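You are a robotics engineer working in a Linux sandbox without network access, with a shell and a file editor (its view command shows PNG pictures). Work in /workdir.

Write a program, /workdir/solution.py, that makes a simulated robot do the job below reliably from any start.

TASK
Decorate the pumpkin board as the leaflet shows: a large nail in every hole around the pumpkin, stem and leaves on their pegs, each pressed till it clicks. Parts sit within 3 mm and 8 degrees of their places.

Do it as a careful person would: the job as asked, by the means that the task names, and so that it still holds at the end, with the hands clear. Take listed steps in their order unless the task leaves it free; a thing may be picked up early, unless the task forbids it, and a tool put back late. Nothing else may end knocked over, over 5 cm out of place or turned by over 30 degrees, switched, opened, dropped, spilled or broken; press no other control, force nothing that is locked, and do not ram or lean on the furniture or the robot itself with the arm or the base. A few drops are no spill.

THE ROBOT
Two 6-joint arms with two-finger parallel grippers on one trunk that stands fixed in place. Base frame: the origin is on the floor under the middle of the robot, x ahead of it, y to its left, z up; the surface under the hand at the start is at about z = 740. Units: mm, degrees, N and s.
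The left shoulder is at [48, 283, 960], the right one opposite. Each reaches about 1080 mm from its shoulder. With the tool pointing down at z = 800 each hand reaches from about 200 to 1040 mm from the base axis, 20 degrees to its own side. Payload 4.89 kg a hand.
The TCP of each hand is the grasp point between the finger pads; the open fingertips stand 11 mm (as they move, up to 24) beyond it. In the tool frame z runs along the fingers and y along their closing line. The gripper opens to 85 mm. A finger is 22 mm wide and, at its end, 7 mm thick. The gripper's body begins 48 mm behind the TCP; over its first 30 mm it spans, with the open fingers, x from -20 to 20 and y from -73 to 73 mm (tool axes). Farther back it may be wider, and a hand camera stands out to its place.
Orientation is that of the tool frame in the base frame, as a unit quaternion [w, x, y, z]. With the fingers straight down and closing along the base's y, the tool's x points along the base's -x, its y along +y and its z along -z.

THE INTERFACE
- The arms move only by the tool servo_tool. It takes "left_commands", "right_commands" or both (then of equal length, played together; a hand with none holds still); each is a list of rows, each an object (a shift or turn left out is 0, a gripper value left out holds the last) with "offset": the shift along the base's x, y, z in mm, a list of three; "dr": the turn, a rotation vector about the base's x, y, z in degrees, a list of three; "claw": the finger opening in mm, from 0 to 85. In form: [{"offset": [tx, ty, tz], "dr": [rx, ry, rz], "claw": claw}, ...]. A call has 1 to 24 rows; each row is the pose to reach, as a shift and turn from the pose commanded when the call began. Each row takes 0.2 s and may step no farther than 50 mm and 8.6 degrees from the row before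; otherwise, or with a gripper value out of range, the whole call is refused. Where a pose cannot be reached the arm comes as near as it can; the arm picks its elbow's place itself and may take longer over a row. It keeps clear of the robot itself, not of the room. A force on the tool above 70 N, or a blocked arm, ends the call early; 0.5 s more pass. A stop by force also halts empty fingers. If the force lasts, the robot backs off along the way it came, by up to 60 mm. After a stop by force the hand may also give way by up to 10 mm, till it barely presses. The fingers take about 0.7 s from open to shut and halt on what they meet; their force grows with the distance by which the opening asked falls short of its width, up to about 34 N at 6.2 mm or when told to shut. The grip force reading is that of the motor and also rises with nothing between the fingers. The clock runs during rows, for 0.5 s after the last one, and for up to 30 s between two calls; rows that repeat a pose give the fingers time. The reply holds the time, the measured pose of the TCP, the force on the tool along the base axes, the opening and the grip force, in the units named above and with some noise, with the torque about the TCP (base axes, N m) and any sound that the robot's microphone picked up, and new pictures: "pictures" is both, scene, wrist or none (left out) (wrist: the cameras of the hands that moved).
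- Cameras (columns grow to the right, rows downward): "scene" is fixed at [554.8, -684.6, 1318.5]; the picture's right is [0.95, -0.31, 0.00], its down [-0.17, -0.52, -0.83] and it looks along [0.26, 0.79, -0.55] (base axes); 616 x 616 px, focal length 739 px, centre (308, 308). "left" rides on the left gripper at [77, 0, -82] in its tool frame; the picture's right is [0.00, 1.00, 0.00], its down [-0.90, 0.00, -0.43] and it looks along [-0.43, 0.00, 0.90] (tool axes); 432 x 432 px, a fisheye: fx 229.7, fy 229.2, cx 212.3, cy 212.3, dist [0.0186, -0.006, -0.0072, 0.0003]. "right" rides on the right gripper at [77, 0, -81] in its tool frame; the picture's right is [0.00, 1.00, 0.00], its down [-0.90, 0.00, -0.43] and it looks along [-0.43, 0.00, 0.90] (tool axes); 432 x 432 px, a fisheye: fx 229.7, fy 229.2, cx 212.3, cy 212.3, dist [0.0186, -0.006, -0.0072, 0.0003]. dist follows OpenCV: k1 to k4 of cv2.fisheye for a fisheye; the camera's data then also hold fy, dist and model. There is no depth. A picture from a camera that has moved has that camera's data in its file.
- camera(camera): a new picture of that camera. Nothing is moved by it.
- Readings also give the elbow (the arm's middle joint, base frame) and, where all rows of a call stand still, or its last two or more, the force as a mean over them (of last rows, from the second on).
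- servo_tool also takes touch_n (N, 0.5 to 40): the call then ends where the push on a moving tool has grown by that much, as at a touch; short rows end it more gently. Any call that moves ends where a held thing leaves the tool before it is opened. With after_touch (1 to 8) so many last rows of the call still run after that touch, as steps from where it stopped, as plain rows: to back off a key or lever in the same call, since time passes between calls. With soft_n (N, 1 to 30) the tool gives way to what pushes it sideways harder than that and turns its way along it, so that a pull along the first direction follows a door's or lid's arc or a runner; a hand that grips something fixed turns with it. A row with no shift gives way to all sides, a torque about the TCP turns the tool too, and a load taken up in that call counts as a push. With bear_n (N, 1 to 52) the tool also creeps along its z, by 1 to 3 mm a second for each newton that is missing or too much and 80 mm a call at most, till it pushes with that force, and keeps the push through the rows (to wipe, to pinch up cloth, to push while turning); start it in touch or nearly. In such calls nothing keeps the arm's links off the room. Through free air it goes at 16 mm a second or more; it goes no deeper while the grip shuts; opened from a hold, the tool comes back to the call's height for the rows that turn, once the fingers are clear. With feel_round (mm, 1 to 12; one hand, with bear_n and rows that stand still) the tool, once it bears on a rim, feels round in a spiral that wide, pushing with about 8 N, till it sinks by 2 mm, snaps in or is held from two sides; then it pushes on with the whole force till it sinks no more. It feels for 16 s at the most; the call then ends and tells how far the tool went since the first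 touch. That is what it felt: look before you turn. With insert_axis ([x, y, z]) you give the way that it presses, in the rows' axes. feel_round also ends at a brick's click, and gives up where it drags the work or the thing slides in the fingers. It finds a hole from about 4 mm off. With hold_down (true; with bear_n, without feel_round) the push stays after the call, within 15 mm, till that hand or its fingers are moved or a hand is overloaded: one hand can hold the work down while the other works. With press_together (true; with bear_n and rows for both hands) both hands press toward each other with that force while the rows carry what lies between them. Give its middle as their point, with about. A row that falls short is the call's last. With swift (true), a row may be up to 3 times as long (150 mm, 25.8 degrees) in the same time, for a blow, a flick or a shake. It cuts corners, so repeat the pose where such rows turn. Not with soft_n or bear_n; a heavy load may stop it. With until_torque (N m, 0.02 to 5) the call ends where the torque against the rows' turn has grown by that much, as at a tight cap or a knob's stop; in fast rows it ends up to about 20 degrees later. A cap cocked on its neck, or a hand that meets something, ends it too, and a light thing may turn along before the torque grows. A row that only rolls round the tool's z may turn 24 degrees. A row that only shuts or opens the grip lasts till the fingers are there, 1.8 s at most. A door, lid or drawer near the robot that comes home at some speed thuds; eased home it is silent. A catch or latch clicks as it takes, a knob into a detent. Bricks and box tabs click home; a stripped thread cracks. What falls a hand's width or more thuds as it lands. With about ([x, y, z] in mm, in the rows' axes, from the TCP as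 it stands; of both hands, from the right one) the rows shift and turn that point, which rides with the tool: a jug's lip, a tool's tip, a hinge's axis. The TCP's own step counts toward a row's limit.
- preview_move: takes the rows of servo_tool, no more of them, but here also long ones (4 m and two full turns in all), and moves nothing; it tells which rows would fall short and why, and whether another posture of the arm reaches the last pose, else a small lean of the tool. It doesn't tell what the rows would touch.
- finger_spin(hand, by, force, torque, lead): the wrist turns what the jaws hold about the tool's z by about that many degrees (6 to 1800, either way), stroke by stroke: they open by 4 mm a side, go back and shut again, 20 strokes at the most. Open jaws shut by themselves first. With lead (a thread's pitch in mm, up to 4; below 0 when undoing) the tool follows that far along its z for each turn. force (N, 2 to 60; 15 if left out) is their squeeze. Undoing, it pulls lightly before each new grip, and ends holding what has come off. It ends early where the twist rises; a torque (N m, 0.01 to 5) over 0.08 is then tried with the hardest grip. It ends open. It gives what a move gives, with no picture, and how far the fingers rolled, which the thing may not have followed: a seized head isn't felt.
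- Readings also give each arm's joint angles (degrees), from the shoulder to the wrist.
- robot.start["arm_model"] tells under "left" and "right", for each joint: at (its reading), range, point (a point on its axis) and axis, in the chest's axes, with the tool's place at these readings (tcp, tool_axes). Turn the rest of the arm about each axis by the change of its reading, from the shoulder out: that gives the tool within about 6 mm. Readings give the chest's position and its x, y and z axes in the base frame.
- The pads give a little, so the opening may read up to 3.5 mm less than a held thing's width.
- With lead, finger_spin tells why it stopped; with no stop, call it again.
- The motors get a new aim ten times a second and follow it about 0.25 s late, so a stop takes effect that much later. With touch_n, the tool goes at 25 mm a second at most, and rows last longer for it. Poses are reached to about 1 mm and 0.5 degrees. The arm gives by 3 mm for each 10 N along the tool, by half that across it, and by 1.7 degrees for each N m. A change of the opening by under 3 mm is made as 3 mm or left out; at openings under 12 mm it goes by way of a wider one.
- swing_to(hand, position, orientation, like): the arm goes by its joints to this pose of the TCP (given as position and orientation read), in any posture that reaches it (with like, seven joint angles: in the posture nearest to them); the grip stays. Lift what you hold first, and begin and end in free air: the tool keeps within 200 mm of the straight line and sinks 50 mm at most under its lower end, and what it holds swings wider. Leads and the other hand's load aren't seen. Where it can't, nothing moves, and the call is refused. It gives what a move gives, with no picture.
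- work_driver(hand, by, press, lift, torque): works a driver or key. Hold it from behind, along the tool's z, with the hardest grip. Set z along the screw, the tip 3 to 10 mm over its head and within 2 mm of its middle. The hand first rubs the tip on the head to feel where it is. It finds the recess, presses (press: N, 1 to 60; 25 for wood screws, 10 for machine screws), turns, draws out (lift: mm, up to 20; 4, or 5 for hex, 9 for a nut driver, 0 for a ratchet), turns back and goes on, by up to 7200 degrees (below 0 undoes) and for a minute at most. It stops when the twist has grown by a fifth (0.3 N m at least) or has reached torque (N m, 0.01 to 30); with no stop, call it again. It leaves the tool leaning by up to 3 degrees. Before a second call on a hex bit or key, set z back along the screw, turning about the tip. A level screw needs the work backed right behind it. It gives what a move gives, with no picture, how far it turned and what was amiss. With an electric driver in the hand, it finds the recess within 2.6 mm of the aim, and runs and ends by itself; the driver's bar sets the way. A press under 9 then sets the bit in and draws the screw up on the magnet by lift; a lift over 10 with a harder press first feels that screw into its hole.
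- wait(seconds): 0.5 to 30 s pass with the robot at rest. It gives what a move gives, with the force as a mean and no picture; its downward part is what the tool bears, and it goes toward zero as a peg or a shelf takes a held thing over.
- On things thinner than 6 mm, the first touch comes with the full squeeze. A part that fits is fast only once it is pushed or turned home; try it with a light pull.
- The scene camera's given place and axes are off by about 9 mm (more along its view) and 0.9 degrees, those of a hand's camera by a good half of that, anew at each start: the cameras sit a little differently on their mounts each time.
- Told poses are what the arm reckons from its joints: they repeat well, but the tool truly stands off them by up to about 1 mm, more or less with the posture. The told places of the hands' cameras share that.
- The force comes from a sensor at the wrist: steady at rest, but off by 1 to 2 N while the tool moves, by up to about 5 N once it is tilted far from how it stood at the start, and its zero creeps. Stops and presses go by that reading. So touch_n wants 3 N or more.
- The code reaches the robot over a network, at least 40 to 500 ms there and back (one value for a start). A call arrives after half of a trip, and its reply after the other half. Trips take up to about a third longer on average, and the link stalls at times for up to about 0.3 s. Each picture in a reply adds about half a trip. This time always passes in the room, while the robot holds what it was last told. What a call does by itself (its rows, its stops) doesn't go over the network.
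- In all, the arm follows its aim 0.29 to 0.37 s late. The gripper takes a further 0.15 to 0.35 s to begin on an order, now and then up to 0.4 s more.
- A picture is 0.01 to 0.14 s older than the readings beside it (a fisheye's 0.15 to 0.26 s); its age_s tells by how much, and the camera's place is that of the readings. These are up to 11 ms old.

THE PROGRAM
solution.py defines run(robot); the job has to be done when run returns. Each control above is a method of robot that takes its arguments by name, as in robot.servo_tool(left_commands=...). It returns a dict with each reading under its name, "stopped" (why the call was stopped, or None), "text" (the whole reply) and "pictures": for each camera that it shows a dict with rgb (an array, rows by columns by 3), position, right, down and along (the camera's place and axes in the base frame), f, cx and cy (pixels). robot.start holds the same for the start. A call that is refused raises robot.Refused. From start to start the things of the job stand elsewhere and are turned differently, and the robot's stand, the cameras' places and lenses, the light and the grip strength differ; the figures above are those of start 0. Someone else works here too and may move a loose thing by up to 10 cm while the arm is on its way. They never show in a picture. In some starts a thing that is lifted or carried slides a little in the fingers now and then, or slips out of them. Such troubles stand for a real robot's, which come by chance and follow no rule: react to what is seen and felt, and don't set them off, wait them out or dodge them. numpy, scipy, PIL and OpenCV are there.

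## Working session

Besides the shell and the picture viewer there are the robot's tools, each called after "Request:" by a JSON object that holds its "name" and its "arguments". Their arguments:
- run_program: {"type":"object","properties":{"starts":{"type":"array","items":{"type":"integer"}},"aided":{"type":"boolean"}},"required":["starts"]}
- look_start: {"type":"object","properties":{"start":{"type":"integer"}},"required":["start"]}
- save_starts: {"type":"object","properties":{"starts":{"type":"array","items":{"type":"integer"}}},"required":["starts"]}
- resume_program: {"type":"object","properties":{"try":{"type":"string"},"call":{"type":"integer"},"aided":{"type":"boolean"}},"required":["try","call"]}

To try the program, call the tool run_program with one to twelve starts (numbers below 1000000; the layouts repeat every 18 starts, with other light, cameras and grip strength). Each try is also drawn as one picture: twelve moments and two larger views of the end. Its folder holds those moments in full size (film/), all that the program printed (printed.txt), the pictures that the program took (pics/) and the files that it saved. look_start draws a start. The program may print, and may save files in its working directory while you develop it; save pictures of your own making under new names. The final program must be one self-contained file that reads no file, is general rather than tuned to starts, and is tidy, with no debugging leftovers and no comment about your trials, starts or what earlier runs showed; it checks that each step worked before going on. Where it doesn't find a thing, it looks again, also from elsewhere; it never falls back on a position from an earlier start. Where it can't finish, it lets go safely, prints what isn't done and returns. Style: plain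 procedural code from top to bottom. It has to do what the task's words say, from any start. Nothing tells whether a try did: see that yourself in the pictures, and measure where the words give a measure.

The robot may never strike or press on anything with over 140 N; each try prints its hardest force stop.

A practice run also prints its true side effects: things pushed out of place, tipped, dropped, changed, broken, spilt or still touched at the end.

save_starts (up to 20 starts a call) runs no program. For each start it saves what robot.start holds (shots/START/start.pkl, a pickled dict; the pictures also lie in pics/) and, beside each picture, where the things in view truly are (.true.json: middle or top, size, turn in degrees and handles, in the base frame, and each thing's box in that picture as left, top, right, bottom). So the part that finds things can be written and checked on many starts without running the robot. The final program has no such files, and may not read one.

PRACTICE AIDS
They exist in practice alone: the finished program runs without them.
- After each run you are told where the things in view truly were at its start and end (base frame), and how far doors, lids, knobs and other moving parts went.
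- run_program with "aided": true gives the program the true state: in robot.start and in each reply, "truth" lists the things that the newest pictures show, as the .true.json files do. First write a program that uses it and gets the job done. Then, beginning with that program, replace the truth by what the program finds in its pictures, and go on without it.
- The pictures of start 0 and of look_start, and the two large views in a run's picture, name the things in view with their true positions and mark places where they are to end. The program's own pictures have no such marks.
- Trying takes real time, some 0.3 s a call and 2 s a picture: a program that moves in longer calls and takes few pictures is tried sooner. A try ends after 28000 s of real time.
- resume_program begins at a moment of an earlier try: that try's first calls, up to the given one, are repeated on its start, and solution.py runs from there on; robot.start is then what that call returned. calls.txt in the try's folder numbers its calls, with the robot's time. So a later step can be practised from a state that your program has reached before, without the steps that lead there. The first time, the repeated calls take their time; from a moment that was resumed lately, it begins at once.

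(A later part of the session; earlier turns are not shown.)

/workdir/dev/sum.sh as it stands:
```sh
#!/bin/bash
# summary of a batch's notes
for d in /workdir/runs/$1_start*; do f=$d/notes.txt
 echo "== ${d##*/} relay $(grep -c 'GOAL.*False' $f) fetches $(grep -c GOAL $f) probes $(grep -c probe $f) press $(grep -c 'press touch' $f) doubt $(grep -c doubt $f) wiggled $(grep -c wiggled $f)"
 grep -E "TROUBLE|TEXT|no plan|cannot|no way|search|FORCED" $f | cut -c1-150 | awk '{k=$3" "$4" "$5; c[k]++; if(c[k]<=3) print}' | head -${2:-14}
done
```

```bash
cd /workdir; cat src/75_survey.py src/80_act.py
```

```text
# ---------------------------------------------------------------- looking over the table

HIGH_VIEWS = {'right': ((650, -50, 270, 0), (650, -280, 270, 0), (650, -480, 270, 0), (560, -520, 420, 0),
                        (700, -680, 420, 0), (760, -480, 420, 0), (720, -300, 420, 0), (850, -50, 270, 0),
                        (850, -280, 270, 0), (850, -480, 270, 0), (900, -560, 270, -90), (900, -330, 270, -140)),
              'left': ((650, 350, 270, 0), (650, 130, 270, 0), (850, 130, 270, 0), (850, 350, 270, 0), (900, 300, 270, -140))}
RING_VIEWS = ((10, 0, 190, 0, 0), (20, 0, 105, 0, 0), (-40, 0, 120, 70, -25), (-20, 60, 120, 120, 10),
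              (0, -40, 120, -70, -20), (-30, -20, 120, -110, 15))


def within_reach(hand, pose):
    """The pose, drawn back toward the robot as far as the arm needs."""
    poses = np.array([moved(pose, (-back, 0, 0)) for back in range(0, 300, 5)])
    return poses[np.argmax(strain(hand, poses) < 2)]


def look_from(hand, poses):
    """Pictures from those of the poses that can be got to, if need be higher up."""
    activate(hand)
    room, pics = obstacles(hand), []
    for pose in poses:
        for lift in (0, 40, 90):
            goal = within_reach(hand, raised(np.array(pose, float), lift))
            if is_clear(hand, goal[None], 85, room, 10.0)[0] and travel(hand, goal, 85, room):
                pics.append(look(hand))
                break
    return pics


def look_over(hand, spots, lowest, attitudes=None, opening=85):
    """Pictures from close over the spots, with the hand in one of the attitudes or turned as it suits."""
    activate(hand)
    room, pics = obstacles(hand), []
    for spot in spots:
        handy = [(S['pose'][hand][3] + yaw, tilt, abs(yaw) / 10 + abs(tilt) / 3)
                 for yaw in range(-160, 161, 40) for tilt in (0, 25, -25)]
        poses = islice(viewpoints(hand, spot, attitudes or handy, room, opening, lowest), 5)
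        if any(travel(hand, pose, opening, room) for pose in poses):
            pics.append(look(hand))
    return pics


def look_from_high():
    pics = []
    for hand in HANDS:
        activate(None)
        for x, y, height, yaw in HIGH_VIEWS[hand]:
            glide(hand, within_reach(hand, np.array([x, y, S['table'][hand] + height, yaw, 0.0])), 85)
            pics.append(look(hand))
        glide(hand, parked(hand))
        learn_table_hue(hand, [pic for pic in pics if pic['hand'] == hand])
    return pics


def calibrate(hand):
    """Views the board's rings from all sides, to learn how the hand's camera truly sits."""
    pics = []
    for spread in (1.0, 0.5):
        pics += look_from(hand, [(S['board'][0] + dx, S['board'][1] + SIDE[hand] * dy, S['table'][hand] + height,
                                  SIDE[hand] * yaw * spread, tilt) for dx, dy, height, yaw, tilt in RING_VIEWS])
        pose = adjust_mount(hand, pics, S['board'])
        if pose is not None:
            S['board'] = pose
            S['calibrated'].append(hand)
            return pics
    raise RuntimeError(f'the {hand} camera did not make out the holes')


def follow_board(pic, fit=track_board):
    """Takes the board's pose from a close picture; returns whether the picture showed it."""
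    pose = fit(pic, S['board'], [k for k in range(len(HOLES)) if k not in S['set']])
    if pose is not None:
        S['board'] = pose
    return pose is not None


def find_board(hand):
    """Looks at the board from above and finds its pose anew."""
    for dx, dy, height in ((-20, 0, 170), (-40, 40, 240), (-30, -40, 200), (0, 0, 140)):
        middle = placed(S['board'], PUMPKIN_MIDDLE)
        for pic in look_from(hand, [(middle[0] + dx, middle[1] + dy, S['table'][hand] + height, 0, 10)]):
            if follow_board(pic):
                return
            rough, score = search_board([pic], middle, 130, np.arange(0, 360, 6.0))
            if score > 0.6:
                S['board'] = rough
    raise RuntimeError('the board is not to be seen')


def remember(found):
    """Adds a thing to the known loose ones, or freshens its record; returns whether it is new and sure."""
    known = [thing for thing in S['loose'] if thing['name'] == found['name']
             and (found['name'] != 'nail' or same_nail(found['pose'], thing['pose']))]
    if not known:
        known = [dict(score=0.0, failed=[])]
        S['loose'] += known
    thing = max(known, key=lambda thing: thing['score'])
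    news = found['score'] > SURE >= thing['score']
    if found['score'] >= thing['score']:
        thing.update(found)
    return news


def forget(thing):
    """The thing is no longer there; its record stays for the grips that have failed at its place."""
    thing.update(score=0.0, examined=True)


def add_things(pics, part_points, nail_points):
    """Remembers what the pictures show; returns whether any of it is new and sure."""
    news = False
    for name in PEGS:
        part = name not in S['set'] and find_part(name, pics, part_points)
        if part:
            paint(S['others'], placed(part['pose'], part_outline(name)), 0, 14)
            news |= remember(part)
    for nail in find_lying_nails(pics, nail_points):
        news |= remember(nail)
    return news


def search_around(hand, spot):
    """Looks about a spot for what was moved or dropped; returns whether anything new was found."""
    pics = look_over(hand, [spot] + [spot + 75 * along(bearing) for bearing in (45, 135, 225, 315)], 160)
    return bool(pics) and add_things(pics, grid(spot, 190, 2.0), grid(spot, 160, 1.0))


def survey():
    """Maps the table and finds the board and every loose thing; each survey looks from other places."""
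    again = len(S['calibrated']) == len(HANDS)
    S['surveys'].append(len(S['set']))
    shift = again * 60 * along(len(S['surveys']) * 125)
    pics = look_from_high()
    if not S['set']:
        S['board'], score = search_board(pics, np.array([760, 50]), 330, np.arange(0, 360, 6.0), 4.0)
        if score < 0.6:
            raise RuntimeError('the board is not to be seen')
    map_table(pics)
    for pose in S['blocks']:  # A nail may stand anywhere in a block.
        paint(S['others'], placed(pose, BLOCK), BOARD_THICK + NAIL_STANDS)
    for hand in HANDS:
        if hand in S['calibrated']:
            find_board(hand)
        else:
            pics += calibrate(hand)
        lanes = S['left'] + shift[1] - np.array((900, 765, 630) if hand == 'right' else (210, 350, 490))
        z = S['table'][hand] + 145
        poses = [(x + shift[0], y, z, 0, 0) for x, ys in ((600, lanes), (760, lanes[::-1]), (900, lanes)) for y in ys]
        pics += look_from(hand, poses + [(900, y - 50, z + 15, -140, 0) for y in lanes[::-1]])
        for pose, outline in again * slabs():
            points, normals = edge_points(outline, 80)
            spots = placed(pose, points + 25 * normals)
            pics += look_over(hand, spots[SIDE[hand] * (spots[:, 1] - S['board'][1]) >= 0], 125)
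    map_table(pics)
    S['loose'] = []
    add_things(pics, cells(2), cells(1)[360:1400, 100:900])
    S['loose'] += [dict(nail, failed=[]) for nail in find_standing_nails(pics)]
    note('SURVEY', [(t['name'][:2], t['pose'].round().tolist(), round(float(t['score']), 2)) for t in S['loose']])


# ---------------------------------------------------------------- taking and laying down

LOOK_OPENING = 50


def middle_of(thing):
    return shapes_of(thing)[0][0].mean(0)


def find_again(thing, pics):
    """The thing as the pictures show it at or near its old place, or None."""
    middle = middle_of(thing)
    if thing['name'] != 'nail':
        return find_part(thing['name'], pics, grid(middle, 80, 2.0))
    found = find_standing_nails(pics) if thing['standing'] else find_lying_nails(pics, grid(middle, 50, 1.0), 0.3)
    others = [other for other in S['loose'] if other is not thing and other['name'] == 'nail' and other['score'] > SURE]
    found = [nail for nail in found if np.linalg.norm(nail['pose'][:2] - middle) < 35
             and not any(same_nail(nail['pose'], other['pose']) for other in others)]
    return max(found, key=lambda nail: nail['score'] + 0.2 * same_nail(nail['pose'], thing['pose']), default=None)


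def examine(hand, thing, pics):
    """Updates the thing from the pictures, and from views all round it where they leave a doubt; forgets it if it is gone."""
    found = find_again(thing, pics) if pics else None
    if not (found and found['score'] > SURE and found['lead'] > 0.25 and abs(wrap(found['pose'][2] - thing['pose'][2])) < 90):
        note('doubt', found and (found['pose'], round(float(found['score']), 2), round(float(found['lead']), 2)))
        pics = pics + look_over(hand, [middle_of(thing) + 30 * along(bearing) for bearing in (0, 120, 240)], 115)
        found = find_again(thing, pics) if pics else None
    note('look', thing['name'], thing['pose'], thing['score'], '->', found and (found['pose'], round(float(found['score']), 2), round(float(found['lead']), 2)))
    if found:
        thing.update(found, examined=True)
    else:
        if thing['score'] > SURE:
            S['search'] = [spot for spot in (thing.get('origin'), thing['pose'][:2]) if spot is not None]
        forget(thing)
    return bool(found)


def look_before_grip(hand, thing, grip):
    """Pictures of the thing with the hand turned as it is to grip."""
    room, pose = obstacles(hand), grip_pose(hand, thing, grip)
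    opening = max(LOOK_OPENING, grip['opening'] + 8)
    pics = look_over(hand, [middle_of(thing)], 125, [(*pose[3:], 0)], opening) or look_over(hand, [middle_of(thing)], 125)
    for width in (opening, grip['opening']):
        over = hover(hand, pose, width, room)
        if over is not None and travel(hand, over, width, room):
            return pics + [look(hand)]
    return pics


def take(hand, thing, grip):
    """Grips the thing and lifts it; returns whether the fingers hold it as planned."""
    room, pose = obstacles(hand, thing, thing['foot']), grip_pose(hand, thing, grip)
    if not can_grip(hand, thing, grip, room, 'tight'):
        note('cannot grip')
        return False
    load = load_of(hand, thing, grip)
    over = hover(hand, pose, grip['opening'], room, load)
    if not travel(hand, over, grip['opening'], room):
        note('no way to grip')
        return False
    pose = unwound(hand, pose)
    ends = carried(pose, hand_points(round(grip['opening']))[0])
    if grip['kind'] == 'faces':
        floor, reach = 0.8, 2.3
    elif thing['standing']:
        floor, reach = 0.0, 0.0
    else:
        floor = ends[:, 2].min() - S['table'][hand] - thing['foot']
        reach = floor + 2.5
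    touched = lower(hand, over[2] - pose[2] - 4, 6.0, 4.0) or lower(hand, 4 + reach)
    height = S['pose'][hand][2] - pose[2] + floor
    note('take', hand, grip['kind'], grip['tilt'], grip['yaw'], grip['point'], 'touched', touched, height, measured(hand)[0] - pose[:3])
    if height < 2.5:
        rise(hand, max(floor, 0.4) if touched else reach)
        width = set_fingers(hand, 0)
        note('width', width, S['reading'][hand + '_gripper_force'])
        as_planned = width > 8 if grip['kind'] == 'askew' else abs(width - grip['width']) < 2.6
        if as_planned and (width > 1 or grip['kind'] == 'faces'):
            low = S['pose'][hand][2] - S['table'][hand] - thing['foot']
            S['held'] = dict(thing=dict(thing), grip=grip, load=load, width=width, low=low, tries=0)
            forget(thing)
            rise(hand, over[2] - pose[2], 5.0)
            return True
        set_fingers(hand, grip['opening'])
    rise(hand, over[2] - S['pose'][hand][2])
    return False


def check_grip(hand):
    held, width = S['held'], opening_of(hand)
    if abs(width - held['width']) > 1.5:
        held['width'] = width
        if width < 1:
            lose(hand)
        raise RuntimeError(f"the {held['thing']['name']} has slipped")


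def carry(hand, goal):
    if not travel(hand, goal, None, obstacles(hand)):
        raise RuntimeError(f"there is no way to carry the {S['held']['thing']['name']}")
    check_grip(hand)


def let_go(hand, lift=30):
    set_fingers(hand, max(S['held']['grip']['opening'], opening_of(hand) + 6))
    S['held'] = None
    rise(hand, lift, 6.0)


def put_down_here(hand):
    """Lowers the held thing onto whatever is under it."""
    lower(hand, S['pose'][hand][2] - S['table'][hand], 4.0, 2.5)
    S['search'] = [S['pose'][hand][:2]]
    let_go(hand)


def lay_down(hand, goal):
    """Lays the held thing on a free spot, turned so that it is easy to take."""
    held = S['held']
    thing, grip = held['thing'], held['grip']
    held['tries'] += 1
    if grip['kind'] == 'head':
        thing = dict(thing, standing=False)
        grip = grips_for(thing)[0]
    lying = plan_rest(hand, thing, grip, goal) if held['tries'] < 3 else None
    if lying is None:
        put_down_here(hand)
        return
    pose = grip_pose(hand, lying, grip)
    carry(hand, raised(pose, 35))
    lower(hand, 28, 5.0, 3.0) or lower(hand, 7.5)
    note('laid', lying['pose'], S['pose'][hand][2] - pose[2], opening_of(hand))
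    let_go(hand)
    S['loose'].append(dict(lying, score=1.0, origin=thing['pose'][:2]))


# ---------------------------------------------------------------- setting things into the board

PROBES = ((0, 0), (1.8, 0), (-1.8, 0), (0.9, 1.6), (-0.9, -1.6), (0.9, -1.6), (-0.9, 1.6), (3.6, 0), (-3.6, 0))


def over_pumpkin(hand, hole):
    """Brings the held nail over the pumpkin's middle, turned as the hole needs it, and finds the board from there."""
    for _ in range(3):
        yaws = setting_yaws(hand, hole, obstacles(hand))
        if not yaws:
            break
        middle = placed(S['board'], PUMPKIN_MIDDLE) - 20 * along(yaws[0])
        carry(hand, nail_pose(hand, middle, 14, yaws[0]))
        before = S['board']
        if not follow_board(look(hand)):
            find_board(hand)
        elif np.abs(S['board'] - before).max() < 5:
            return middle, S['pose'][hand][3]
    raise RuntimeError('there is no way to the hole')


def set_nail(hand, hole):
    """Feels the held nail into the hole and pushes it down."""
    middle, yaw = over_pumpkin(hand, hole)
    note('board', S['board'])
    if not (lower(hand, 8, 5.0, 2.0) or lower(hand, 11)):
        raise RuntimeError('the nail does not reach the board')
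    drop = S['pose'][hand][2] - nail_pose(hand, middle, 0, yaw)[2]
    S['note'] = dict(hole=hole, drop=drop)
    tip = HELD_TIP + drop * NAIL_AXIS
    S['held']['load'] = np.linspace(HELD_HEAD, tip, 10)
    rise(hand, 9)
    spot = placed(S['board'], HOLES[hole])
    carry(hand, nail_pose(hand, spot, 8, yaw, tip))
    seen = follow_board(look(hand), fit_board)
    note('nail', hole, 'yaw', yaw, 'drop', drop, seen, placed(np.r_[0, 0, -yaw], placed(S['board'], HOLES[hole]) - spot))
    spot = placed(S['board'], HOLES[hole])
    for offset in PROBES:
        flat = nail_pose(hand, placed(np.r_[spot, yaw], offset), 0, yaw, tip)
        glide(hand, raised(flat, 2.5))
        lower(hand, 7, 3.0, 0.5)
        depth = flat[2] - S['pose'][hand][2]
        note('probe', offset, depth, placed(np.r_[0, 0, -yaw], (measured(hand)[0] - flat[:3])[:2]))
        if depth > 1.0:
            check_grip(hand)
            S['set'].append(hole)
            lower(hand, 21 - depth, 17.0, 0.8)
            note('pushed', flat[2] - measured(hand)[0][2], placed(np.r_[0, 0, -yaw], (measured(hand)[0] - flat[:3])[:2]), S['clicked'], S['reading'][hand + '_wrist_force'])
            return
        rise(hand, 2.5)
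    rise(hand, 10)


def held_part(hand, pic, guess):
    """The held part's pose as the picture shows it."""
    name = S['held']['thing']['name']
    foot = measured(hand)[0][2] - S['table'][hand] - S['held']['low']
    pose, agreement = fit_outline([pic], part_outline(name), guess, foot, PART_THICK, 2, tint=0.6)
    note('held', pose - guess, agreement)
    if agreement < 0.4:
        raise RuntimeError(f'the {name} has shifted in the fingers')
    return pose


def set_part(hand, name):
    """Works the held part onto its peg and pushes it down."""
    grip = S['held']['grip']
    attitudes = [(*grip_pose(hand, on_board(name), grip)[3:], 0)]
    pics = look_over(hand, [placed(S['board'], PUMPKIN_MIDDLE)], 165, attitudes, S['held']['width'])
    if not (pics and follow_board(pics[0])):
        find_board(hand)
    home = grip_pose(hand, on_board(name), grip)
    home[2] = board_top(hand) + S['held']['low']
    carry(hand, raised(home, 30))
    home, part = unwound(hand, home), on_board(name)['pose']
    for height in (14, 11.5):
        pic = look(hand)
        seen = follow_board(pic, fit_board)
        error = (measured(hand)[0] - home[:3])[:2]
        part = held_part(hand, pic, part + np.r_[error, 0])
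        goal = on_board(name)['pose']
        spin = wrap(goal[2] - part[2])
        note('part', name, goal - part, seen, S['board'])
        home = np.r_[placed(np.r_[goal[:2], spin], home[:2] + error - part[:2]), home[2], home[3] + spin, home[4]]
        part = goal
        glide(hand, raised(home, height))
    lower(hand, 6, 3.0, 0.4)
    note('touch', S['pose'][hand][2] - home[2], measured(hand)[0] - home[:3])
    for radius in (0.8, 1.4, 2.0, 2.6, None):
        height = S['pose'][hand][2] - home[2]
        if height < PEG_TALL - 1.6:
            check_grip(hand)
            S['set'].append(name)
            lower(hand, height + 7, 17.0, 0.7)
            note('pushed', measured(hand)[0] - home[:3], S['clicked'], S['reading'][hand + '_wrist_force'])
            return
        if radius:
            top = raised(home, height - 1.3)
            spiral = [moved(top, np.r_[(radius - 0.6 + a / 1200) * along(a), 0]) for a in np.linspace(0, 720, 20)]
            follow(hand, [top, *spiral, top, top])
            lower(hand, 3, 3.0, 0.4)
            note('wiggled', radius, S['pose'][hand][2] - home[2], measured(hand)[0] - home[:3])
    rise(hand, 20)


def place_of(goal):
    """Where the thing for this goal stands, and how high its top is over the board."""
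    return (placed(S['board'], PEGS[goal]), PART_THICK) if goal in PEGS else (placed(S['board'], HOLES[goal]), NAIL_STANDS)


def is_on_peg(hand, name):
    spot = place_of(name)[0]
    pics = look_over(hand, [spot], 150)
    part = find_part(name, pics, grid(spot, 80, 2.0)) if pics else None
    note('on peg', part and part['pose'] - on_board(name)['pose'])
    return bool(part) and np.linalg.norm(part['pose'][:2] - spot) < 5 and abs(wrap(part['pose'][2] - S['board'][2])) < 12


def press_home(hand, goal):
    """Presses on the set thing with the shut fingers till it clicks; returns how high it then stands, or None."""
    spot, top = place_of(goal)
    room = obstacles(hand)
    poses = np.array([pose_for(np.array([0, 0, fingertip(0)]), np.r_[spot, board_top(hand) + top], yaw, tilt)
                      for yaw in range(-180, 180, 15) for tilt in (0, -8, 8, -16, 16, -25, 25)])
    costs = strain(hand, raised(poses, 25)) + np.abs(poses[:, 4]) / 4 + np.abs(wrap(poses[:, 3] - S['pose'][hand][3])) / 90
    for pose in poses[np.argsort(costs)[:20]]:
        if is_clear(hand, raised(pose, 6)[None], 0, room)[0] and travel(hand, raised(pose, 25), 0, room):
            touched = lower(hand, 13, 6.0, 3.0) or lower(hand, 15)
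            rest = S['reading'][hand + '_wrist_force'][2]
            note('press touch', touched, measured(hand)[0] - pose[:3], rest)
            for _ in range(12):
                if touched and not S['clicked'] and S['reading'][hand + '_wrist_force'][2] - rest < 47:
                    rise(hand, -2.5, 0.8)
                    note('press', measured(hand)[0] - pose[:3], S['reading'][hand + '_wrist_force'], S['clicked'])
            height = measured(hand)[0][2] - pose[2]
            rise(hand, pose[2] + 25 - S['pose'][hand][2], 5.0)
            return height if touched else None
    raise RuntimeError('there is no way to press')


def finish(hand, goal):
    """Lets go of the set thing and sees to it that it has clicked."""
    if S['held']:
        let_go(hand, 25)
    height = 0.0
    if not S['clicked']:
        find_board(hand)
        height = press_home(hand, goal) if goal not in PEGS or is_on_peg(hand, goal) else None
    if height is None:
        S['set'].remove(goal)
        S['search'] = [place_of(goal)[0]]
    elif S['clicked'] or height < 0.6:
        S['done'].append(goal)
```

```bash
cd /workdir; cat src/90_run.py; cat dev/hook.py dev/tail.py dev/u1.py dev/u2.py dev/x7.py dev/off.py; ls runs | tail -20
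```

```text
# ---------------------------------------------------------------- the job

GOALS = [*PEGS, *range(len(HOLES))]


def things_for(goal):
    return [thing for thing in S['loose'] if thing['name'] == (goal if goal in PEGS else 'nail')]


def choose(goal, least):
    """The thing to take next and how, or None. Nails beside the board go first, while it is still bare."""
    def rank(thing):
        handy = 'origin' in thing and not thing['failed']
        return np.linalg.norm(thing['pose'][:2] - S['board'][:2]) / 5000 + 0.2 * len(thing['failed']) - min(thing['score'], SURE) - handy

    for thing in sorted(things_for(goal), key=rank):
        if thing['score'] > least and len(thing['failed']) < 10 * thing['score'] - 2:
            plan = plan_pick(thing, goal)
            if plan:
                return thing, *plan[1:]
            note('no plan', thing['pose'], thing['score'])
    return None


def fetch(goal, thing, hand, grip, direct):
    """Takes the thing, and sets it into its place if the grip allows that."""
    note('GOAL', goal, hand, grip['kind'], grip['tilt'], direct)
    activate(hand)
    S['clicked'] = False
    thing['failed'].append(grip_key(hand, grip))
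    if examine(hand, thing, look_before_grip(hand, thing, grip)) and take(hand, thing, grip) and direct:
        (set_part if goal in PEGS else set_nail)(hand, goal)


def check_on(things):
    thing = max(things, key=lambda thing: thing['score'])
    thing['examined'] = True
    examine('left' if thing['pose'][1] > 0 else 'right', thing, [])


def advance(goal):
    """Does the next thing that the goal needs; returns False where nothing is left to try."""
    hand, things = S['active'], things_for(goal)
    unchecked = [thing for thing in things if not thing.get('examined')]
    doubtful = [thing for thing in unchecked if thing['score'] <= SURE]
    if goal in S['set']:
        finish(hand, goal)
    elif S['held']:
        lay_down(hand, goal)
    elif S['search']:
        note('search', S['search'][-1])
        if search_around(hand, S['search'].pop()):
            S['search'] = []
    elif doubtful and sum(thing['score'] > SURE for thing in things) < len(GOALS) - len(S['set']):
        check_on(doubtful)
    elif choice := choose(goal, SURE):
        fetch(goal, *choice)
    elif unchecked:
        check_on(unchecked)
    elif choice := choose(goal, 0.3):
        fetch(goal, *choice)
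    elif S['surveys'].count(len(S['set'])) < 3:
        survey()
    else:
        return False
    return True


def withdraw():
    if S['held']:
        put_down_here(S['active'])
    activate(None)


def run(robot):
    S.update(robot=robot, reading=robot.start, clicked=False, told={}, pose={}, active=None, held=None, loose=[], search=[],
             set=[], done=[], calibrated=[], surveys=[], mount={hand: np.zeros(6) for hand in HANDS},
             table={hand: 740.0 for hand in HANDS}, **{'table hue': {}})
    troubles = (RuntimeError, ValueError, IndexError, robot.Refused)
    for hand in HANDS:
        take_bearings(hand)
    for hand in HANDS:
        glide(hand, parked(hand))
    for goal in GOALS:
        for _ in range(80):
            try:
                if goal in S['done'] or not advance(goal):
                    break
            except troubles as trouble:
                note('TROUBLE', repr(trouble), traceback.format_exc().split('File')[-1].replace('\n', ' ')[-150:] if not isinstance(trouble, RuntimeError) else '')
    for _ in range(3):
        try:
            withdraw()
        except troubles as trouble:
            print(trouble)
    missing = [goal if goal in PEGS else f'nail {goal + 1}' for goal in GOALS if goal not in S['done']]
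    print('Not done: ' + ', '.join(missing) if missing else 'Done: every part and nail has clicked home.')

# ---- dev only
import pickle, time, traceback
np.set_printoptions(precision=2, suppress=True, linewidth=200)
LOG=[]
_call=call
def call(name, **kw):
    r=_call(name,**kw); S['n']=S.get('n',0)+1
    extra=[l[:260] for l in r['text'].split('\n') if not l.startswith(('stops so far','left_','right_','time','chest','left joints','right joints')) and l.strip()]
    if name=='camera':
        h=kw['camera']; pic=dict(r['pictures'][h]); pic['rgb']=np.asarray(pic['rgb'],np.uint8); pic['cam']=h; pic['n']=S['n']
        import inspect; pic['tag']='/'.join(f.function for f in inspect.stack()[2:5])
        pic['state']={k:v for k,v in S['reading'].items() if k not in ('pictures','arm_model','truth')}; pic['truth']=r.get('truth')
        pic['S']=pickle.dumps({k:S.get(k) for k in ('board','set','done','held','blocks','loose','note')})
        LOG.append(S['n'])
        with open('log.seq','ab') as f: pickle.dump(pic,f)
        open('notes.txt','w').write('\n'.join(NOTES)+'\n')
    else:
        extra=[l for l in extra if 'as much as was asked' not in l and not l.startswith('stops so far') and l!='heard: snap']
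        if extra: note('TEXT',*extra)
    return r
NOTES=[]
def note(*a):
    NOTES.append(f"{S.get('n',0)} t{S['reading']['time']:.0f} "+' '.join(f'{x:.2f}' if isinstance(x,(float,np.floating)) else str(x) for x in a))
def dump():
    open('notes.txt','w').write('\n'.join(NOTES)+'\n')
    pickle.dump({k:v for k,v in S.items() if k not in ('robot','reading')},open('S.pkl','wb'))
_run=run
def run(robot):
    import resource
    t=time.process_time()
    try: _run(robot)
    finally:
        dump(); print('cpu',round(time.process_time()-t),'MB',resource.getrusage(resource.RUSAGE_SELF).ru_maxrss//1024,'pics',len(LOG),'surveys',S.get('surveys'),'trouble',sum('TROUBLE' in n for n in NOTES))
exec(open('/workdir/dev/off.py').read())
run=sys.argv[1]; ns=[int(a) for a in sys.argv[2:]]
L=read_log(run)
ims=[]
for n in ns:
    p=min(L,key=lambda p:abs(p['n']-n)); print(p['n'],p['tag'],p['state'][p['cam']+'_position'])
    im=np.ascontiguousarray(np.asarray(p['rgb']).copy()); cv2.putText(im,str(p['n']),(5,20),0,0.6,(255,0,0),2); ims.append(im)
mont(ims,min(3,len(ims)),size=540)
exec(open('/workdir/dev/off.py').read())
def loadrun(run):
    L=read_log(run); S.update(pickle.load(open(f'/workdir/runs/{run}/S.pkl','rb')))
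    return L
def prep(p):
    S.update(pickle.loads(p['S']))
    q=prepare(p,p['cam'],*pose_of(p['state'],p['cam']),p['state'][p['cam']+'_opening']); q['tag']=p['tag']; q['n']=p['n']
    mask_decorations(q)
    return q
def note(*a): pass
def why(hand,pose,opening,room,fit='tight'):
    ends,body=hand_points(round(opening)); out=[]
    for pts,layer,m in ((ends,fit,0),(body,'body',2),(None,'arm',8)):
        sp=(posture(hand,pose[None])[3][:,:,None]+45*BALL).reshape(-1,3) if pts is None else carried(pose,pts)
        c=sp[:,2]-S['table'][hand]-lookup(room[layer],sp)-m
        if c.min()<0: out.append(f'{layer}{c.min():.0f}@{sp[c.argmin()].round()}')
    return out
def fixold():
    if 'extent' in S: S['front'],S['left']=S['extent'][0][0]+7,S['extent'][1][1]
exec(open('/workdir/dev/u2.py').read())
L=loadrun(sys.argv[1]); ims=[]
for n in map(int,sys.argv[2:]):
    p=[p for p in L if p['n']==n][0]; q=prep(p); h=p['cam']; name=S['held']['thing']['name']
    foot=p['state'][h+'_position'][2]-S['table'][h]-S['held']['low']; g=on_board(name)['pose']
    pose,a=fit_outline([q],part_outline(name),g,foot,PART_THICK,2); print(n,foot,pose-g,a)
    pts=grid(placed(g,part_outline(name).mean(0)),45,0.2); sp=at_height(pts,S['table'][h]+foot+PART_THICK)
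    bal=np.exp(S['table hue'][h]); pale=mixed(q,(-0.5/bal[0],-0.5,bal[1]))
    for lay in (sample(q,sp,q['rgb'],cv2.INTER_CUBIC),np.dstack([np.clip(160+2*sample(q,sp,pale),0,255)]*3)):
        im=np.ascontiguousarray(lay.astype(np.uint8))
        for P,c in ((g,(0,255,0)),(pose,(255,0,0))): cv2.polylines(im,[np.round((placed(P,part_outline(name))-pts[0,0])/0.2).astype(np.int32)],True,c)
        ims.append(im)
mont(ims[0::2]+ims[1::2],len(ims)//2,size=420)
# offline helpers
import glob,pickle,sys,time
for f in sorted(glob.glob('/workdir/src/[0-8]*.py')): exec(compile(open(f).read(),f,'exec'))
np.set_printoptions(precision=2, suppress=True, linewidth=200)
def pose_of(st,h):
    q=st[h+'_orientation']; return np.array(st[h+'_position'],float),Rotation.from_quat([q[1],q[2],q[3],q[0]]).as_matrix()
def run_of(s): return f'010_start{s}' if s<9 else f'011_start{s}'
def load(run,cal=None):
    S['mount']={h:np.zeros(6) for h in HANDS}; S['table']={h:740.0 for h in HANDS}
    if cal: S['mount'],S['table'],S['board']=cal
    L=pickle.load(open(f'/workdir/runs/{run}/log.pkl','rb')); pics=[]; things=[]
    for p in L:
        for t in p.get('truth') or []:
            if not any(u['name']==t['name'] and np.linalg.norm(np.subtract(u['centre'],t['centre']))<2 for u in things): things.append(t)
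        if p['cam'] in HANDS:
            q=prepare(p,p['cam'],*pose_of(p['state'],p['cam']),p['state'][p['cam']+'_opening']); q['tag']=p['tag']; pics.append(q)
    return pics,things
def mont(ims,cols,out='/workdir/v/a.png',size=None):
    ims=[np.clip(i,0,255).astype(np.uint8) for i in ims]
    ims=[np.dstack([i]*3) if i.ndim==2 else i[:,:,::-1] for i in ims]
    if size: ims=[cv2.resize(i,size if isinstance(size,tuple) else (size,size),interpolation=cv2.INTER_CUBIC) for i in ims]
    while len(ims)%cols: ims.append(np.zeros_like(ims[0]))
    cv2.imwrite(out,np.vstack([np.hstack(ims[i:i+cols]) for i in range(0,len(ims),cols)]))

def read_log(run):
    import os
    f=f'/workdir/runs/{run}/log.seq'
    if not os.path.exists(f): return pickle.load(open(f'/workdir/runs/{run}/log.pkl','rb'))
    L=[]; f=open(f,'rb')
    while True:
        try: L.append(pickle.load(f))
        except EOFError: return L
015_start0
015_start11
015_start12
015_start15
015_start16
015_start3
015_start5
015_start6
016_start19
016_start20
016_start22
016_start23
016_start30
016_start33
017_start25
017_start26
017_start27
017_start28
017_start41
017_start48
```

```bash
cd /workdir; bash dev/sum.sh 017 30; ls runs/017_start48; sed -n 1,80p runs/017_start48/notes.txt | cut -c1-220
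```

```text
== 017_start25 relay 6 fetches 25 probes 39 press 1 doubt 1 wiggled 2
== 017_start26 relay 8 fetches 30 probes 46 press 0 doubt 1 wiggled 2
134 t274 TROUBLE RuntimeError('the stem has slipped') 
== 017_start27 relay 34 fetches 61 probes 18 press 1 doubt 31 wiggled 5
614 t1510 TEXT stopped in row 19 (left hand): the held thing left the tool; the commanded pose is now the measured one
614 t1510 TROUBLE RuntimeError('the left hand was stopped on its way') 
614 t1510 search [549.9 144. ]
631 t1540 cannot grip
733 t1789 TEXT stopped in row 14 (right hand): the held thing left the tool; the commanded pose is now the measured one
733 t1789 TROUBLE RuntimeError('the right hand was stopped on its way') 
733 t1789 search [ 523.9 -202.7]
1185 t2842 search [ 580. -120.]
1195 t2854 search [1004.16 -189.98]
1296 t3081 search [580. 140.]
1306 t3093 search [835.89 120.36]
1369 t3246 search [580. 140.]
1379 t3258 search [912.68 114.24]
1389 t3277 no plan [717.61  90.82  80.  ] 0.38
1410 t3332 no plan [717.61  90.82  80.  ] 0.38
1423 t3360 no plan [717.61  90.82  80.  ] 0.38
1463 t3460 search [ 580. -120.]
1473 t3473 search [ 987.99 -161.86]
1530 t3604 no plan [ 988.3  -160.65   89.63] 0.40
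1727 t4072 TEXT stopped in row 6 (left hand): the held thing left the tool; the commanded pose is now the measured one
1727 t4072 TROUBLE RuntimeError('the left hand was stopped on its way') 
1727 t4072 search [ 711.3 -127.5]
== 017_start28 relay 12 fetches 33 probes 27 press 1 doubt 0 wiggled 1
132 t289 TROUBLE RuntimeError('the stem has slipped') 
270 t609 TEXT stopped in row 10 (left hand): the held thing left the tool; the commanded pose is now the measured one
270 t609 TROUBLE RuntimeError('the left hand was stopped on its way') 
270 t609 search [569.6 139.5]
429 t970 TEXT stopped in row 11 (right hand): the held thing left the tool; the commanded pose is now the measured one
429 t970 TROUBLE RuntimeError('the right hand was stopped on its way') 
429 t970 search [679.9  74.8]
563 t1256 TEXT stopped in row 7 (right hand): the held thing left the tool; the commanded pose is now the measured one
563 t1256 TROUBLE RuntimeError('the right hand was stopped on its way') 
563 t1256 search [ 852.5 -197.5]
== 017_start41 relay 33 fetches 68 probes 49 press 3 doubt 79 wiggled 2
132 t263 TROUBLE RuntimeError('the stem has slipped') 
187 t357 search [691.1    3.29]
247 t456 search [691.36   3.28]
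305 t547 search [691.24   3.5 ]
785 t1441 search [969.54 -72.58]
915 t1709 TROUBLE RuntimeError('the nail does not reach the board') 
1069 t2002 TEXT stopped in row 7 (left hand): the held thing left the tool; the commanded pose is now the measured one
1069 t2002 TROUBLE RuntimeError('the left hand was stopped on its way') 
1069 t2002 search [538.3  70.3]
1080 t2012 search [560.68 -92.2 ]
1111 t2073 TEXT stopped in row 23 (right hand): the held thing left the tool; the commanded pose is now the measured one
1111 t2073 TROUBLE RuntimeError('the right hand was stopped on its way') 
1111 t2073 search [ 659.8 -177.4]
1122 t2083 search [ 774.27 -243.8 ]
1203 t2241 TEXT stopped in row 20 (left hand): the held thing left the tool; the commanded pose is now the measured one
1203 t2241 TROUBLE RuntimeError('the left hand was stopped on its way') 
1203 t2241 search [752.5 -15.3]
1304 t2431 search [540.  80.]
1314 t2440 search [688.07  83.9 ]
1620 t3028 cannot grip
1657 t3094 search [ 560. -160.]
1667 t3102 search [725.73  73.09]
1698 t3153 no plan [724.28  72.69  56.  ] 0.35
1736 t3229 search [560. 160.]
1828 t3435 search [720.83  92.61]
1889 t3541 search [560. 160.]
1899 t3550 search [726.55  74.5 ]
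1935 t3622 no plan [865.8   -5.25  52.  ] 0.43
1935 t3622 no plan [724.28  72.69  56.  ] 0.35
1955 t3660 no plan [865.8   -5.25  52.  ] 0.43
== 017_start48 relay 34 fetches 76 probes 32 press 0 doubt 65 wiggled 1
152 t350 TEXT stopped in row 9 (right hand): the held thing left the tool; the commanded pose is now the measured one
152 t350 TROUBLE RuntimeError('the right hand was stopped on its way') 
152 t350 search [888.   24.9]
163 t364 search [ 538.78 -140.44]
585 t1326 TEXT stopped in row 11 (right hand): the held thing left the tool; the commanded pose is now the measured one
585 t1326 TROUBLE RuntimeError('the right hand was stopped on its way') 
585 t1326 search [604.5 -90. ]
710 t1617 TEXT stopped in row 2 (left hand): the held thing left the tool; the commanded pose is now the measured one
710 t1617 TROUBLE RuntimeError('the left hand was stopped on its way') 
710 t1617 search [577.4  97.3]
765 t1730 TROUBLE RuntimeError('the nail has slipped') 
766 t1736 TROUBLE RuntimeError('the left hand was stopped on its way') 
766 t1736 search [556.9  80.7]
777 t1750 search [719.82 247.85]
1138 t2563 cannot grip
1275 t2867 cannot grip
1315 t2963 search [580. 140.]
1523 t3403 search [580. 160.]
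1533 t3414 search [720.26  89.9 ]
1583 t3523 no plan [712.34  50.18 240.  ] 0.43
1603 t3564 no plan [712.34  50.18 240.  ] 0.43
1615 t3588 cannot grip
1615 t3588 no plan [712.34  50.18 240.  ] 0.43
1615 t3588 no plan [718.26  89.64  80.  ] 0.46
1635 t3632 no plan [718.26  89.64  80.  ] 0.46
1647 t3652 no plan [718.26  89.64  80.  ] 0.46
1825 t4068 search [892.26  45.39]
1887 t4223 search [600. 200.]
1897 t4235 search [913.42 113.34]
1929 t4322 no plan [719.48  89.75  76.  ] 0.33
S.pkl
calls.txt
film
film.png
log.seq
notes.txt
pics
printed.txt
solution.py
115 t230 SURVEY [('st', [919.0, -200.0, 75.0], 1.0), ('ye', [608.0, 82.0, 1.0], 1.0), ('gr', [895.0, 218.0, 274.0], 1.0), ('na', [969.0, -253.0, 288.0], 1.04), ('na', [800.0, -243.0, 333.0], 1.02), ('na', [527.0, -12.0, 
115 t230 GOAL stem right sides 10 False
123 t279 look stem [ 919.04 -199.7    75.05] 1.00 -> (array([ 918.66, -199.07,   75.86]), 1.0, 1.0)
127 t289 take right sides 10 90 [ 0.    0.   21.45] touched True 0.79 [ 0.61  0.1  -1.88]
129 t292 width 24.40 41.10
133 t306 laid [ 540. -140.   40.] 0.72 24.40
135 t310 GOAL stem right sides 20 True
141 t321 look stem [ 540. -140.   40.] 1.00 -> (array([ 538.78, -140.44,   38.85]), 1.0, 1.0)
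145 t331 take right sides 20 270 [-4.42  0.   21.69] touched True 0.67 [ 0.39 -0.15 -1.95]
147 t334 width 23.50 42.10
152 t350 TEXT stopped in row 9 (right hand): the held thing left the tool; the commanded pose is now the measured one
152 t350 TROUBLE RuntimeError('the right hand was stopped on its way') 
152 t350 search [888.   24.9]
163 t364 search [ 538.78 -140.44]
329 t724 SURVEY [('ye', [608.0, 81.0, 0.0], 1.0), ('gr', [895.0, 218.0, 274.0], 1.0), ('na', [634.0, 232.0, 156.0], 1.11), ('na', [817.0, 307.0, 161.0], 1.08), ('na', [793.0, 368.0, 204.0], 1.05), ('na', [969.0, -253.0, 
481 t1068 SURVEY [('ye', [608.0, 81.0, 0.0], 1.0), ('gr', [895.0, 218.0, 274.0], 1.0), ('na', [634.0, 232.0, 156.0], 1.1), ('na', [817.0, 307.0, 161.0], 1.05), ('na', [527.0, -12.0, 282.0], 1.05), ('na', [800.0, -242.0, 
481 t1068 GOAL yellow leaf left sides 0 True
486 t1108 look yellow leaf [607.82  81.25   0.41] 1.00 -> (array([607.43,  81.49,   0.28]), 1.0, 1.0)
490 t1117 take left sides 0 -10.50 [ 0.    0.   18.84] touched True -0.14 [-0.33  0.24 -3.37]
492 t1120 width 34.00 42.00
497 t1131 held [-1.1  -1.31 -0.42] 0.90
497 t1131 part yellow leaf [2.23 1.97 0.5 ] True [810.12  24.24 270.29]
499 t1133 held [0.3  0.01 0.73] 0.94
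499 t1133 part yellow leaf [-0.31  0.27 -0.72] True [809.88  24.11 270.31]
501 t1140 touch 7.07 [-0.2  -0.64  7.07]
502 t1145 pushed [-0.4  -1.04 -0.03] True [-4.7, -0.6, 11.3]
504 t1149 GOAL green leaf left sides 30 True
510 t1162 look green leaf [894.8  217.52 274.01] 1.00 -> (array([895.26, 217.88, 273.72]), 1.0, 1.0)
514 t1172 take left sides 30 193.20 [-6.5   0.   20.74] touched True 0.16 [ 0.17 -0.24 -2.84]
516 t1175 width 34.00 41.30
521 t1183 held [-0.04  0.54  0.14] 0.95
521 t1183 part green leaf [ 0.57 -0.4  -0.25] True [809.71  24.42 270.14]
523 t1185 held [-0.09 -0.2  -0.14] 1.00
523 t1185 part green leaf [0.37 0.5  0.14] True [809.83  24.32 270.14]
525 t1190 touch 8.60 [-0.48 -0.5   8.6 ]
527 t1198 wiggled 0.80 4.30 [-0.28  0.    4.8 ]
528 t1203 pushed [-0.18  0.5   0.1 ] True [-3.1, 2.0, 12.3]
530 t1207 doubt None
537 t1218 look nail [946.16 122.09  88.52] 0.44 -> (array([945.59, 122.34,  88.42]), 0.36, 0.42)
537 t1218 doubt None
547 t1244 look nail [663.75 -77.23 -10.16] 0.30 -> None
547 t1244 doubt None
553 t1253 look nail [811.05 -76.46 200.  ] 0.26 -> None
553 t1253 GOAL 0 right shank 0 False
559 t1266 look nail [ 860.4  -132.16   30.88] 0.73 -> (array([ 860.59, -131.98,   31.75]), 0.71, 0.53)
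563 t1276 take right shank 0 0 [ 0.    0.   21.06] touched True 0.45 [-0.64  0.16  0.09]
565 t1279 width 3.10 36.50
569 t1292 laid [ 540. -120.   60.] -0.50 3.10
571 t1297 GOAL 0 right head 50.00 True
577 t1308 look nail [ 540. -120.   60.] 1.00 -> (array([ 540.29, -119.39,   59.68]), 0.99, 0.54)
581 t1318 take right head 50.00 180 [-7.3  0.  20.6] touched True 0.68 [-0.8  -0.04  0.41]
583 t1321 width 10.50 41.50
585 t1326 TEXT stopped in row 11 (right hand): the held thing left the tool; the commanded pose is now the measured one
585 t1326 TROUBLE RuntimeError('the right hand was stopped on its way') 
585 t1326 search [604.5 -90. ]
596 t1340 GOAL 0 left shank 30 False
603 t1363 look nail [958.34 105.79 192.37] 0.61 -> (array([957.82, 105.64, 192.36]), 0.68, 0.27)
607 t1374 take left shank 30 0 [-7.7   0.   22.46] touched True 0.05 [-0.59 -0.   -0.33]
609 t1377 width 3.10 35.90
614 t1395 laid [540. 100.  40.] -0.50 3.10
616 t1399 GOAL 0 left head 50.00 True
622 t1411 look nail [540. 100.  40.] 1.00 -> (array([539.6 ,  98.71,  40.2 ]), 1.02, 0.57)
626 t1420 take left head 50.00 180 [-7.3  0.  20.6] touched True 0.01 [-0.62 -0.28 -0.26]
628 t1424 width 10.50 41.50
632 t1434 board [809.53  24.55 270.3 ]
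637 t1443 nail 0 yaw -20.00 drop 1.77 True [ 0.32 -0.4 ]
639 t1448 probe (0, 0) 4.50 [-0.18  0.14]
640 t1454 pushed 12.20 [0.07 0.02] True [-3.0, 2.8, 14.8]
642 t1458 GOAL 1 right head 50.00 True
649 t1475 look nail [639.35 -70.69 340.11] 1.07 -> (array([639.5 , -70.44, 340.46]), 0.95, 0.4)
653 t1484 take right head 50.00 180 [-7.3  0.  20.6] touched True 0.88 [-0.15 -0.23  0.61]
655 t1488 width 10.50 42.10
659 t1498 board [809.49  24.67 270.21]
664 t1507 nail 1 yaw 20.00 drop -0.25 True [-0.08 -0.45]
666 t1512 probe (0, 0) 1.40 [-0.38  0.21]
668 t1519 pushed 12.40 [-0.77 -0.29] True [-3.4, -0.4, 15.6]
670 t1524 GOAL 2 left head 50.00 True
676 t1537 look nail [612.74  19.58 205.99] 1.02 -> (array([611.31,  19.22, 206.39]), 0.89, 0.43)
680 t1547 take left head 50.00 180 [-7.3  0.  20.6] touched True 0.11 [-1.16 -0.39 -0.16]
682 t1550 width 10.50 41.80
```

```bash
cd /workdir; python3 dev/u1.py 017_start48 149 154 156 158 160 162
```

```text
151 look_over/set_part/fetch [745.6, 24.3, 800.3]
155 look_over/search_around/advance [811.0, 24.4, 817.9]
155 look_over/search_around/advance [811.0, 24.4, 817.9]
157 look_over/search_around/advance [905.3, 77.7, 792.0]
159 look_over/search_around/advance [758.1, 78.1, 817.5]
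161 look_over/search_around/advance [757.8, -28.4, 817.2]
```

View /workdir/v/a.png

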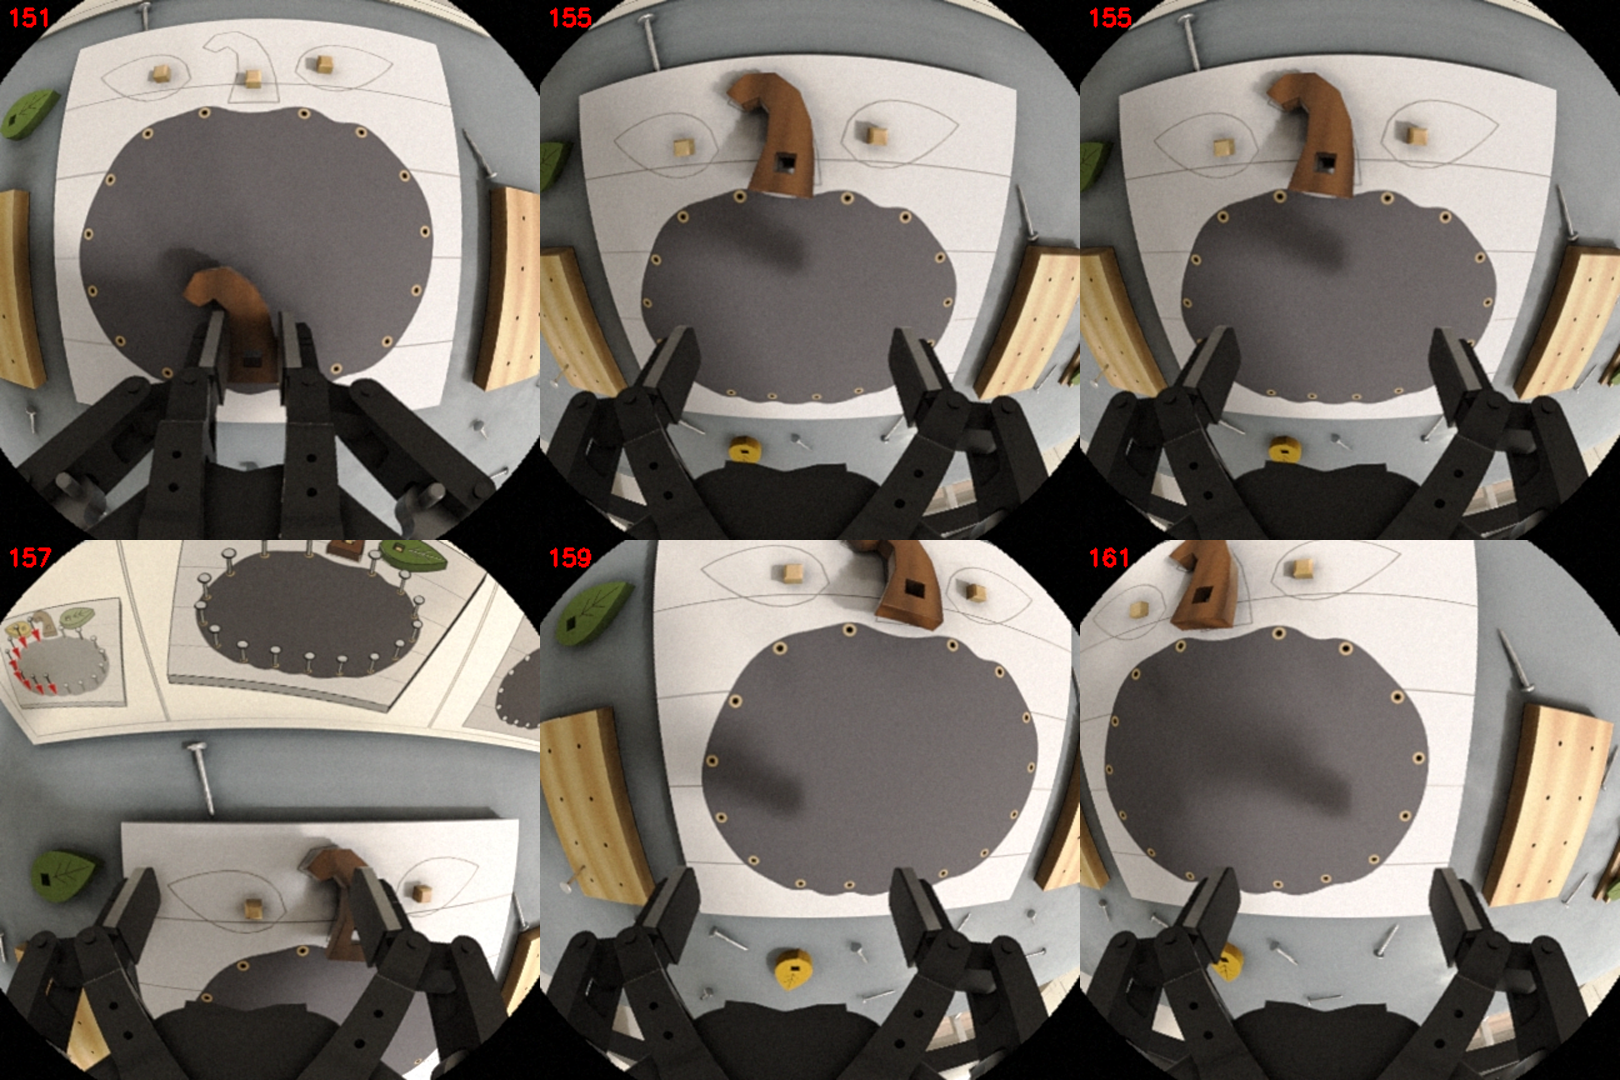

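```bash
cd /workdir; sed -n 2,60p runs/017_start41/notes.txt | cut -c1-200; python3 dev/u1.py 017_start41 122 139 141 151 153 155 163 165 203
```

```text
115 t196 GOAL stem right askew 30 False
124 t244 look stem [1036.64 -264.95   42.41] 1.00 -> (array([1037.14, -265.1 ,   43.27]), 1.0, 1.0)
128 t253 take right askew 30 120 [-6.5   0.   21.49] touched True 0.96 [-0.32 -0.36 -2.98]
130 t256 width 19.20 37.80
132 t263 TROUBLE RuntimeError('the stem has slipped') 
134 t268 laid [ 520. -240.   40.] 10.12 16.10
136 t272 GOAL stem right sides 10 True
140 t275 look stem [ 520. -240.   40.] 1.00 -> (array([ 518.42, -251.2 ,   40.96]), 1.0, 1.0)
144 t283 take right sides 10 90 [ 0.    0.   21.45] touched True 1.12 [ 0.17 -0.46 -1.55]
146 t286 width 24.50 37.40
151 t293 held [-0.29 -0.86 -0.17] 0.97
151 t293 part stem [0.53 1.47 0.24] True [772.56   2.71  89.4 ]
153 t294 held [-0.29 -0.03 -0.03] 0.97
153 t294 part stem [0.09 0.06 0.01] True [772.23   2.69  89.38]
155 t299 touch 7.43 [-0.19  0.14  7.43]
157 t306 wiggled 0.80 5.93 [0.21 0.24 5.93]
158 t310 pushed [0.71 0.14 5.93] False [0.4, -0.8, 1.0]
166 t323 on peg [ 2.48  0.74 -2.98]
170 t330 press touch True [ 0.26 -0.4   9.84] 1.20
171 t332 press [ 0.46 -0.3   9.64] [0.2, -0.4, 4.5] False
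172 t334 press [ 0.66 -0.2   9.54] [0.0, -0.7, 10.0] False
173 t335 press [0.96 0.2  9.34] [-0.1, -0.4, 13.8] False
174 t337 press [1.46 0.4  9.14] [-1.6, -1.3, 20.0] False
175 t339 press [1.76 0.4  9.04] [-0.8, -0.9, 22.9] False
176 t340 press [2.26 0.4  9.04] [-0.8, -1.1, 27.2] False
177 t342 press [2.56 0.4  8.94] [-0.8, -1.1, 32.7] False
178 t344 press [2.76 0.5  8.94] [-0.8, -2.5, 36.5] False
179 t346 press [3.16 0.5  9.04] [-1.8, -3.4, 41.9] False
180 t347 press [3.66 0.8  8.94] [-2.1, -3.6, 46.5] False
181 t349 press [4.06 0.9  8.94] [-1.7, -3.1, 51.7] False
187 t357 on peg [ 5.34  1.49 -1.88]
187 t357 search [691.1    3.29]
197 t366 GOAL stem right sides 10 True
203 t384 look stem [696.53   4.59  87.7 ] 1.00 -> (array([696.78,   4.06,  84.13]), 1.0, 1.0)
207 t392 take right sides 10 90 [ 0.    0.   21.45] touched True 1.02 [ 0.09  0.24 -1.65]
209 t394 width 23.50 37.70
214 t399 held [ 0.93 -0.01 -1.83] 0.44
214 t399 part stem [-0.79  0.43  1.85] True [764.76   2.82  89.19]
216 t401 held [-4.45  2.3  11.03] 0.70
216 t401 part stem [  4.41  -1.6  -11.02] True [764.7   3.   89.2]
218 t406 touch 5.50 [ 0.03 -0.01  5.63]
219 t410 pushed [ 0.43  0.19 -1.47] False [-2.9, 0.2, 10.2]
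227 t424 on peg [ 2.96 -2.73 -5.68]
231 t432 press touch True [0.08 0.31 9.94] 0.80
232 t433 press [0.18 0.31 9.84] [-1.1, -0.4, 4.8] False
233 t435 press [0.38 0.51 9.84] [-2.1, -1.6, 11.0] False
234 t437 press [0.58 0.61 9.84] [-1.3, -1.2, 14.5] False
235 t438 press [0.58 0.41 9.64] [-3.0, -1.4, 20.3] False
236 t440 press [0.88 0.51 9.64] [-3.8, -2.2, 24.0] False
237 t442 press [1.18 0.91 9.54] [-5.3, -3.1, 30.3] False
238 t443 press [1.48 1.01 9.54] [-3.8, -2.0, 33.6] False
239 t445 press [1.68 1.11 9.64] [-5.5, -2.9, 39.3] False
240 t447 press [2.18 1.41 9.64] [-6.1, -3.1, 43.5] False
241 t449 press [2.68 1.61 9.64] [-4.9, -2.3, 48.4] False
247 t456 on peg [ 5.26 -1.58 -5.85]
247 t456 search [691.36   3.28]
257 t465 GOAL stem right sides 10 True
262 t476 look stem [696.49   1.32  84.04] 1.00 -> (array([696.08,   0.97,  82.7 ]), 1.0, 1.0)
266 t484 take right sides 10 270 [ 0.    0.   21.45] touched True 0.92 [ 0.36 -0.01 -1.75]
122 look_over/look_before_grip/fetch [993.1, -249.7, 788.8]
138 look_over/look_before_grip/fetch [462.5, -184.4, 784.3]
140 look_before_grip/fetch/advance [512.5, -231.1, 795.7]
151 set_part/fetch/advance [687.2, 2.5, 814.8]
153 set_part/fetch/advance [687.6, 3.9, 799.1]
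153 set_part/fetch/advance [687.6, 3.9, 799.1]
164 look_from/find_board/finish [772.2, 2.4, 908.2]
164 look_from/find_board/finish [772.2, 2.4, 908.2]
203 look_before_grip/fetch/advance [684.6, 4.3, 813.2]
```

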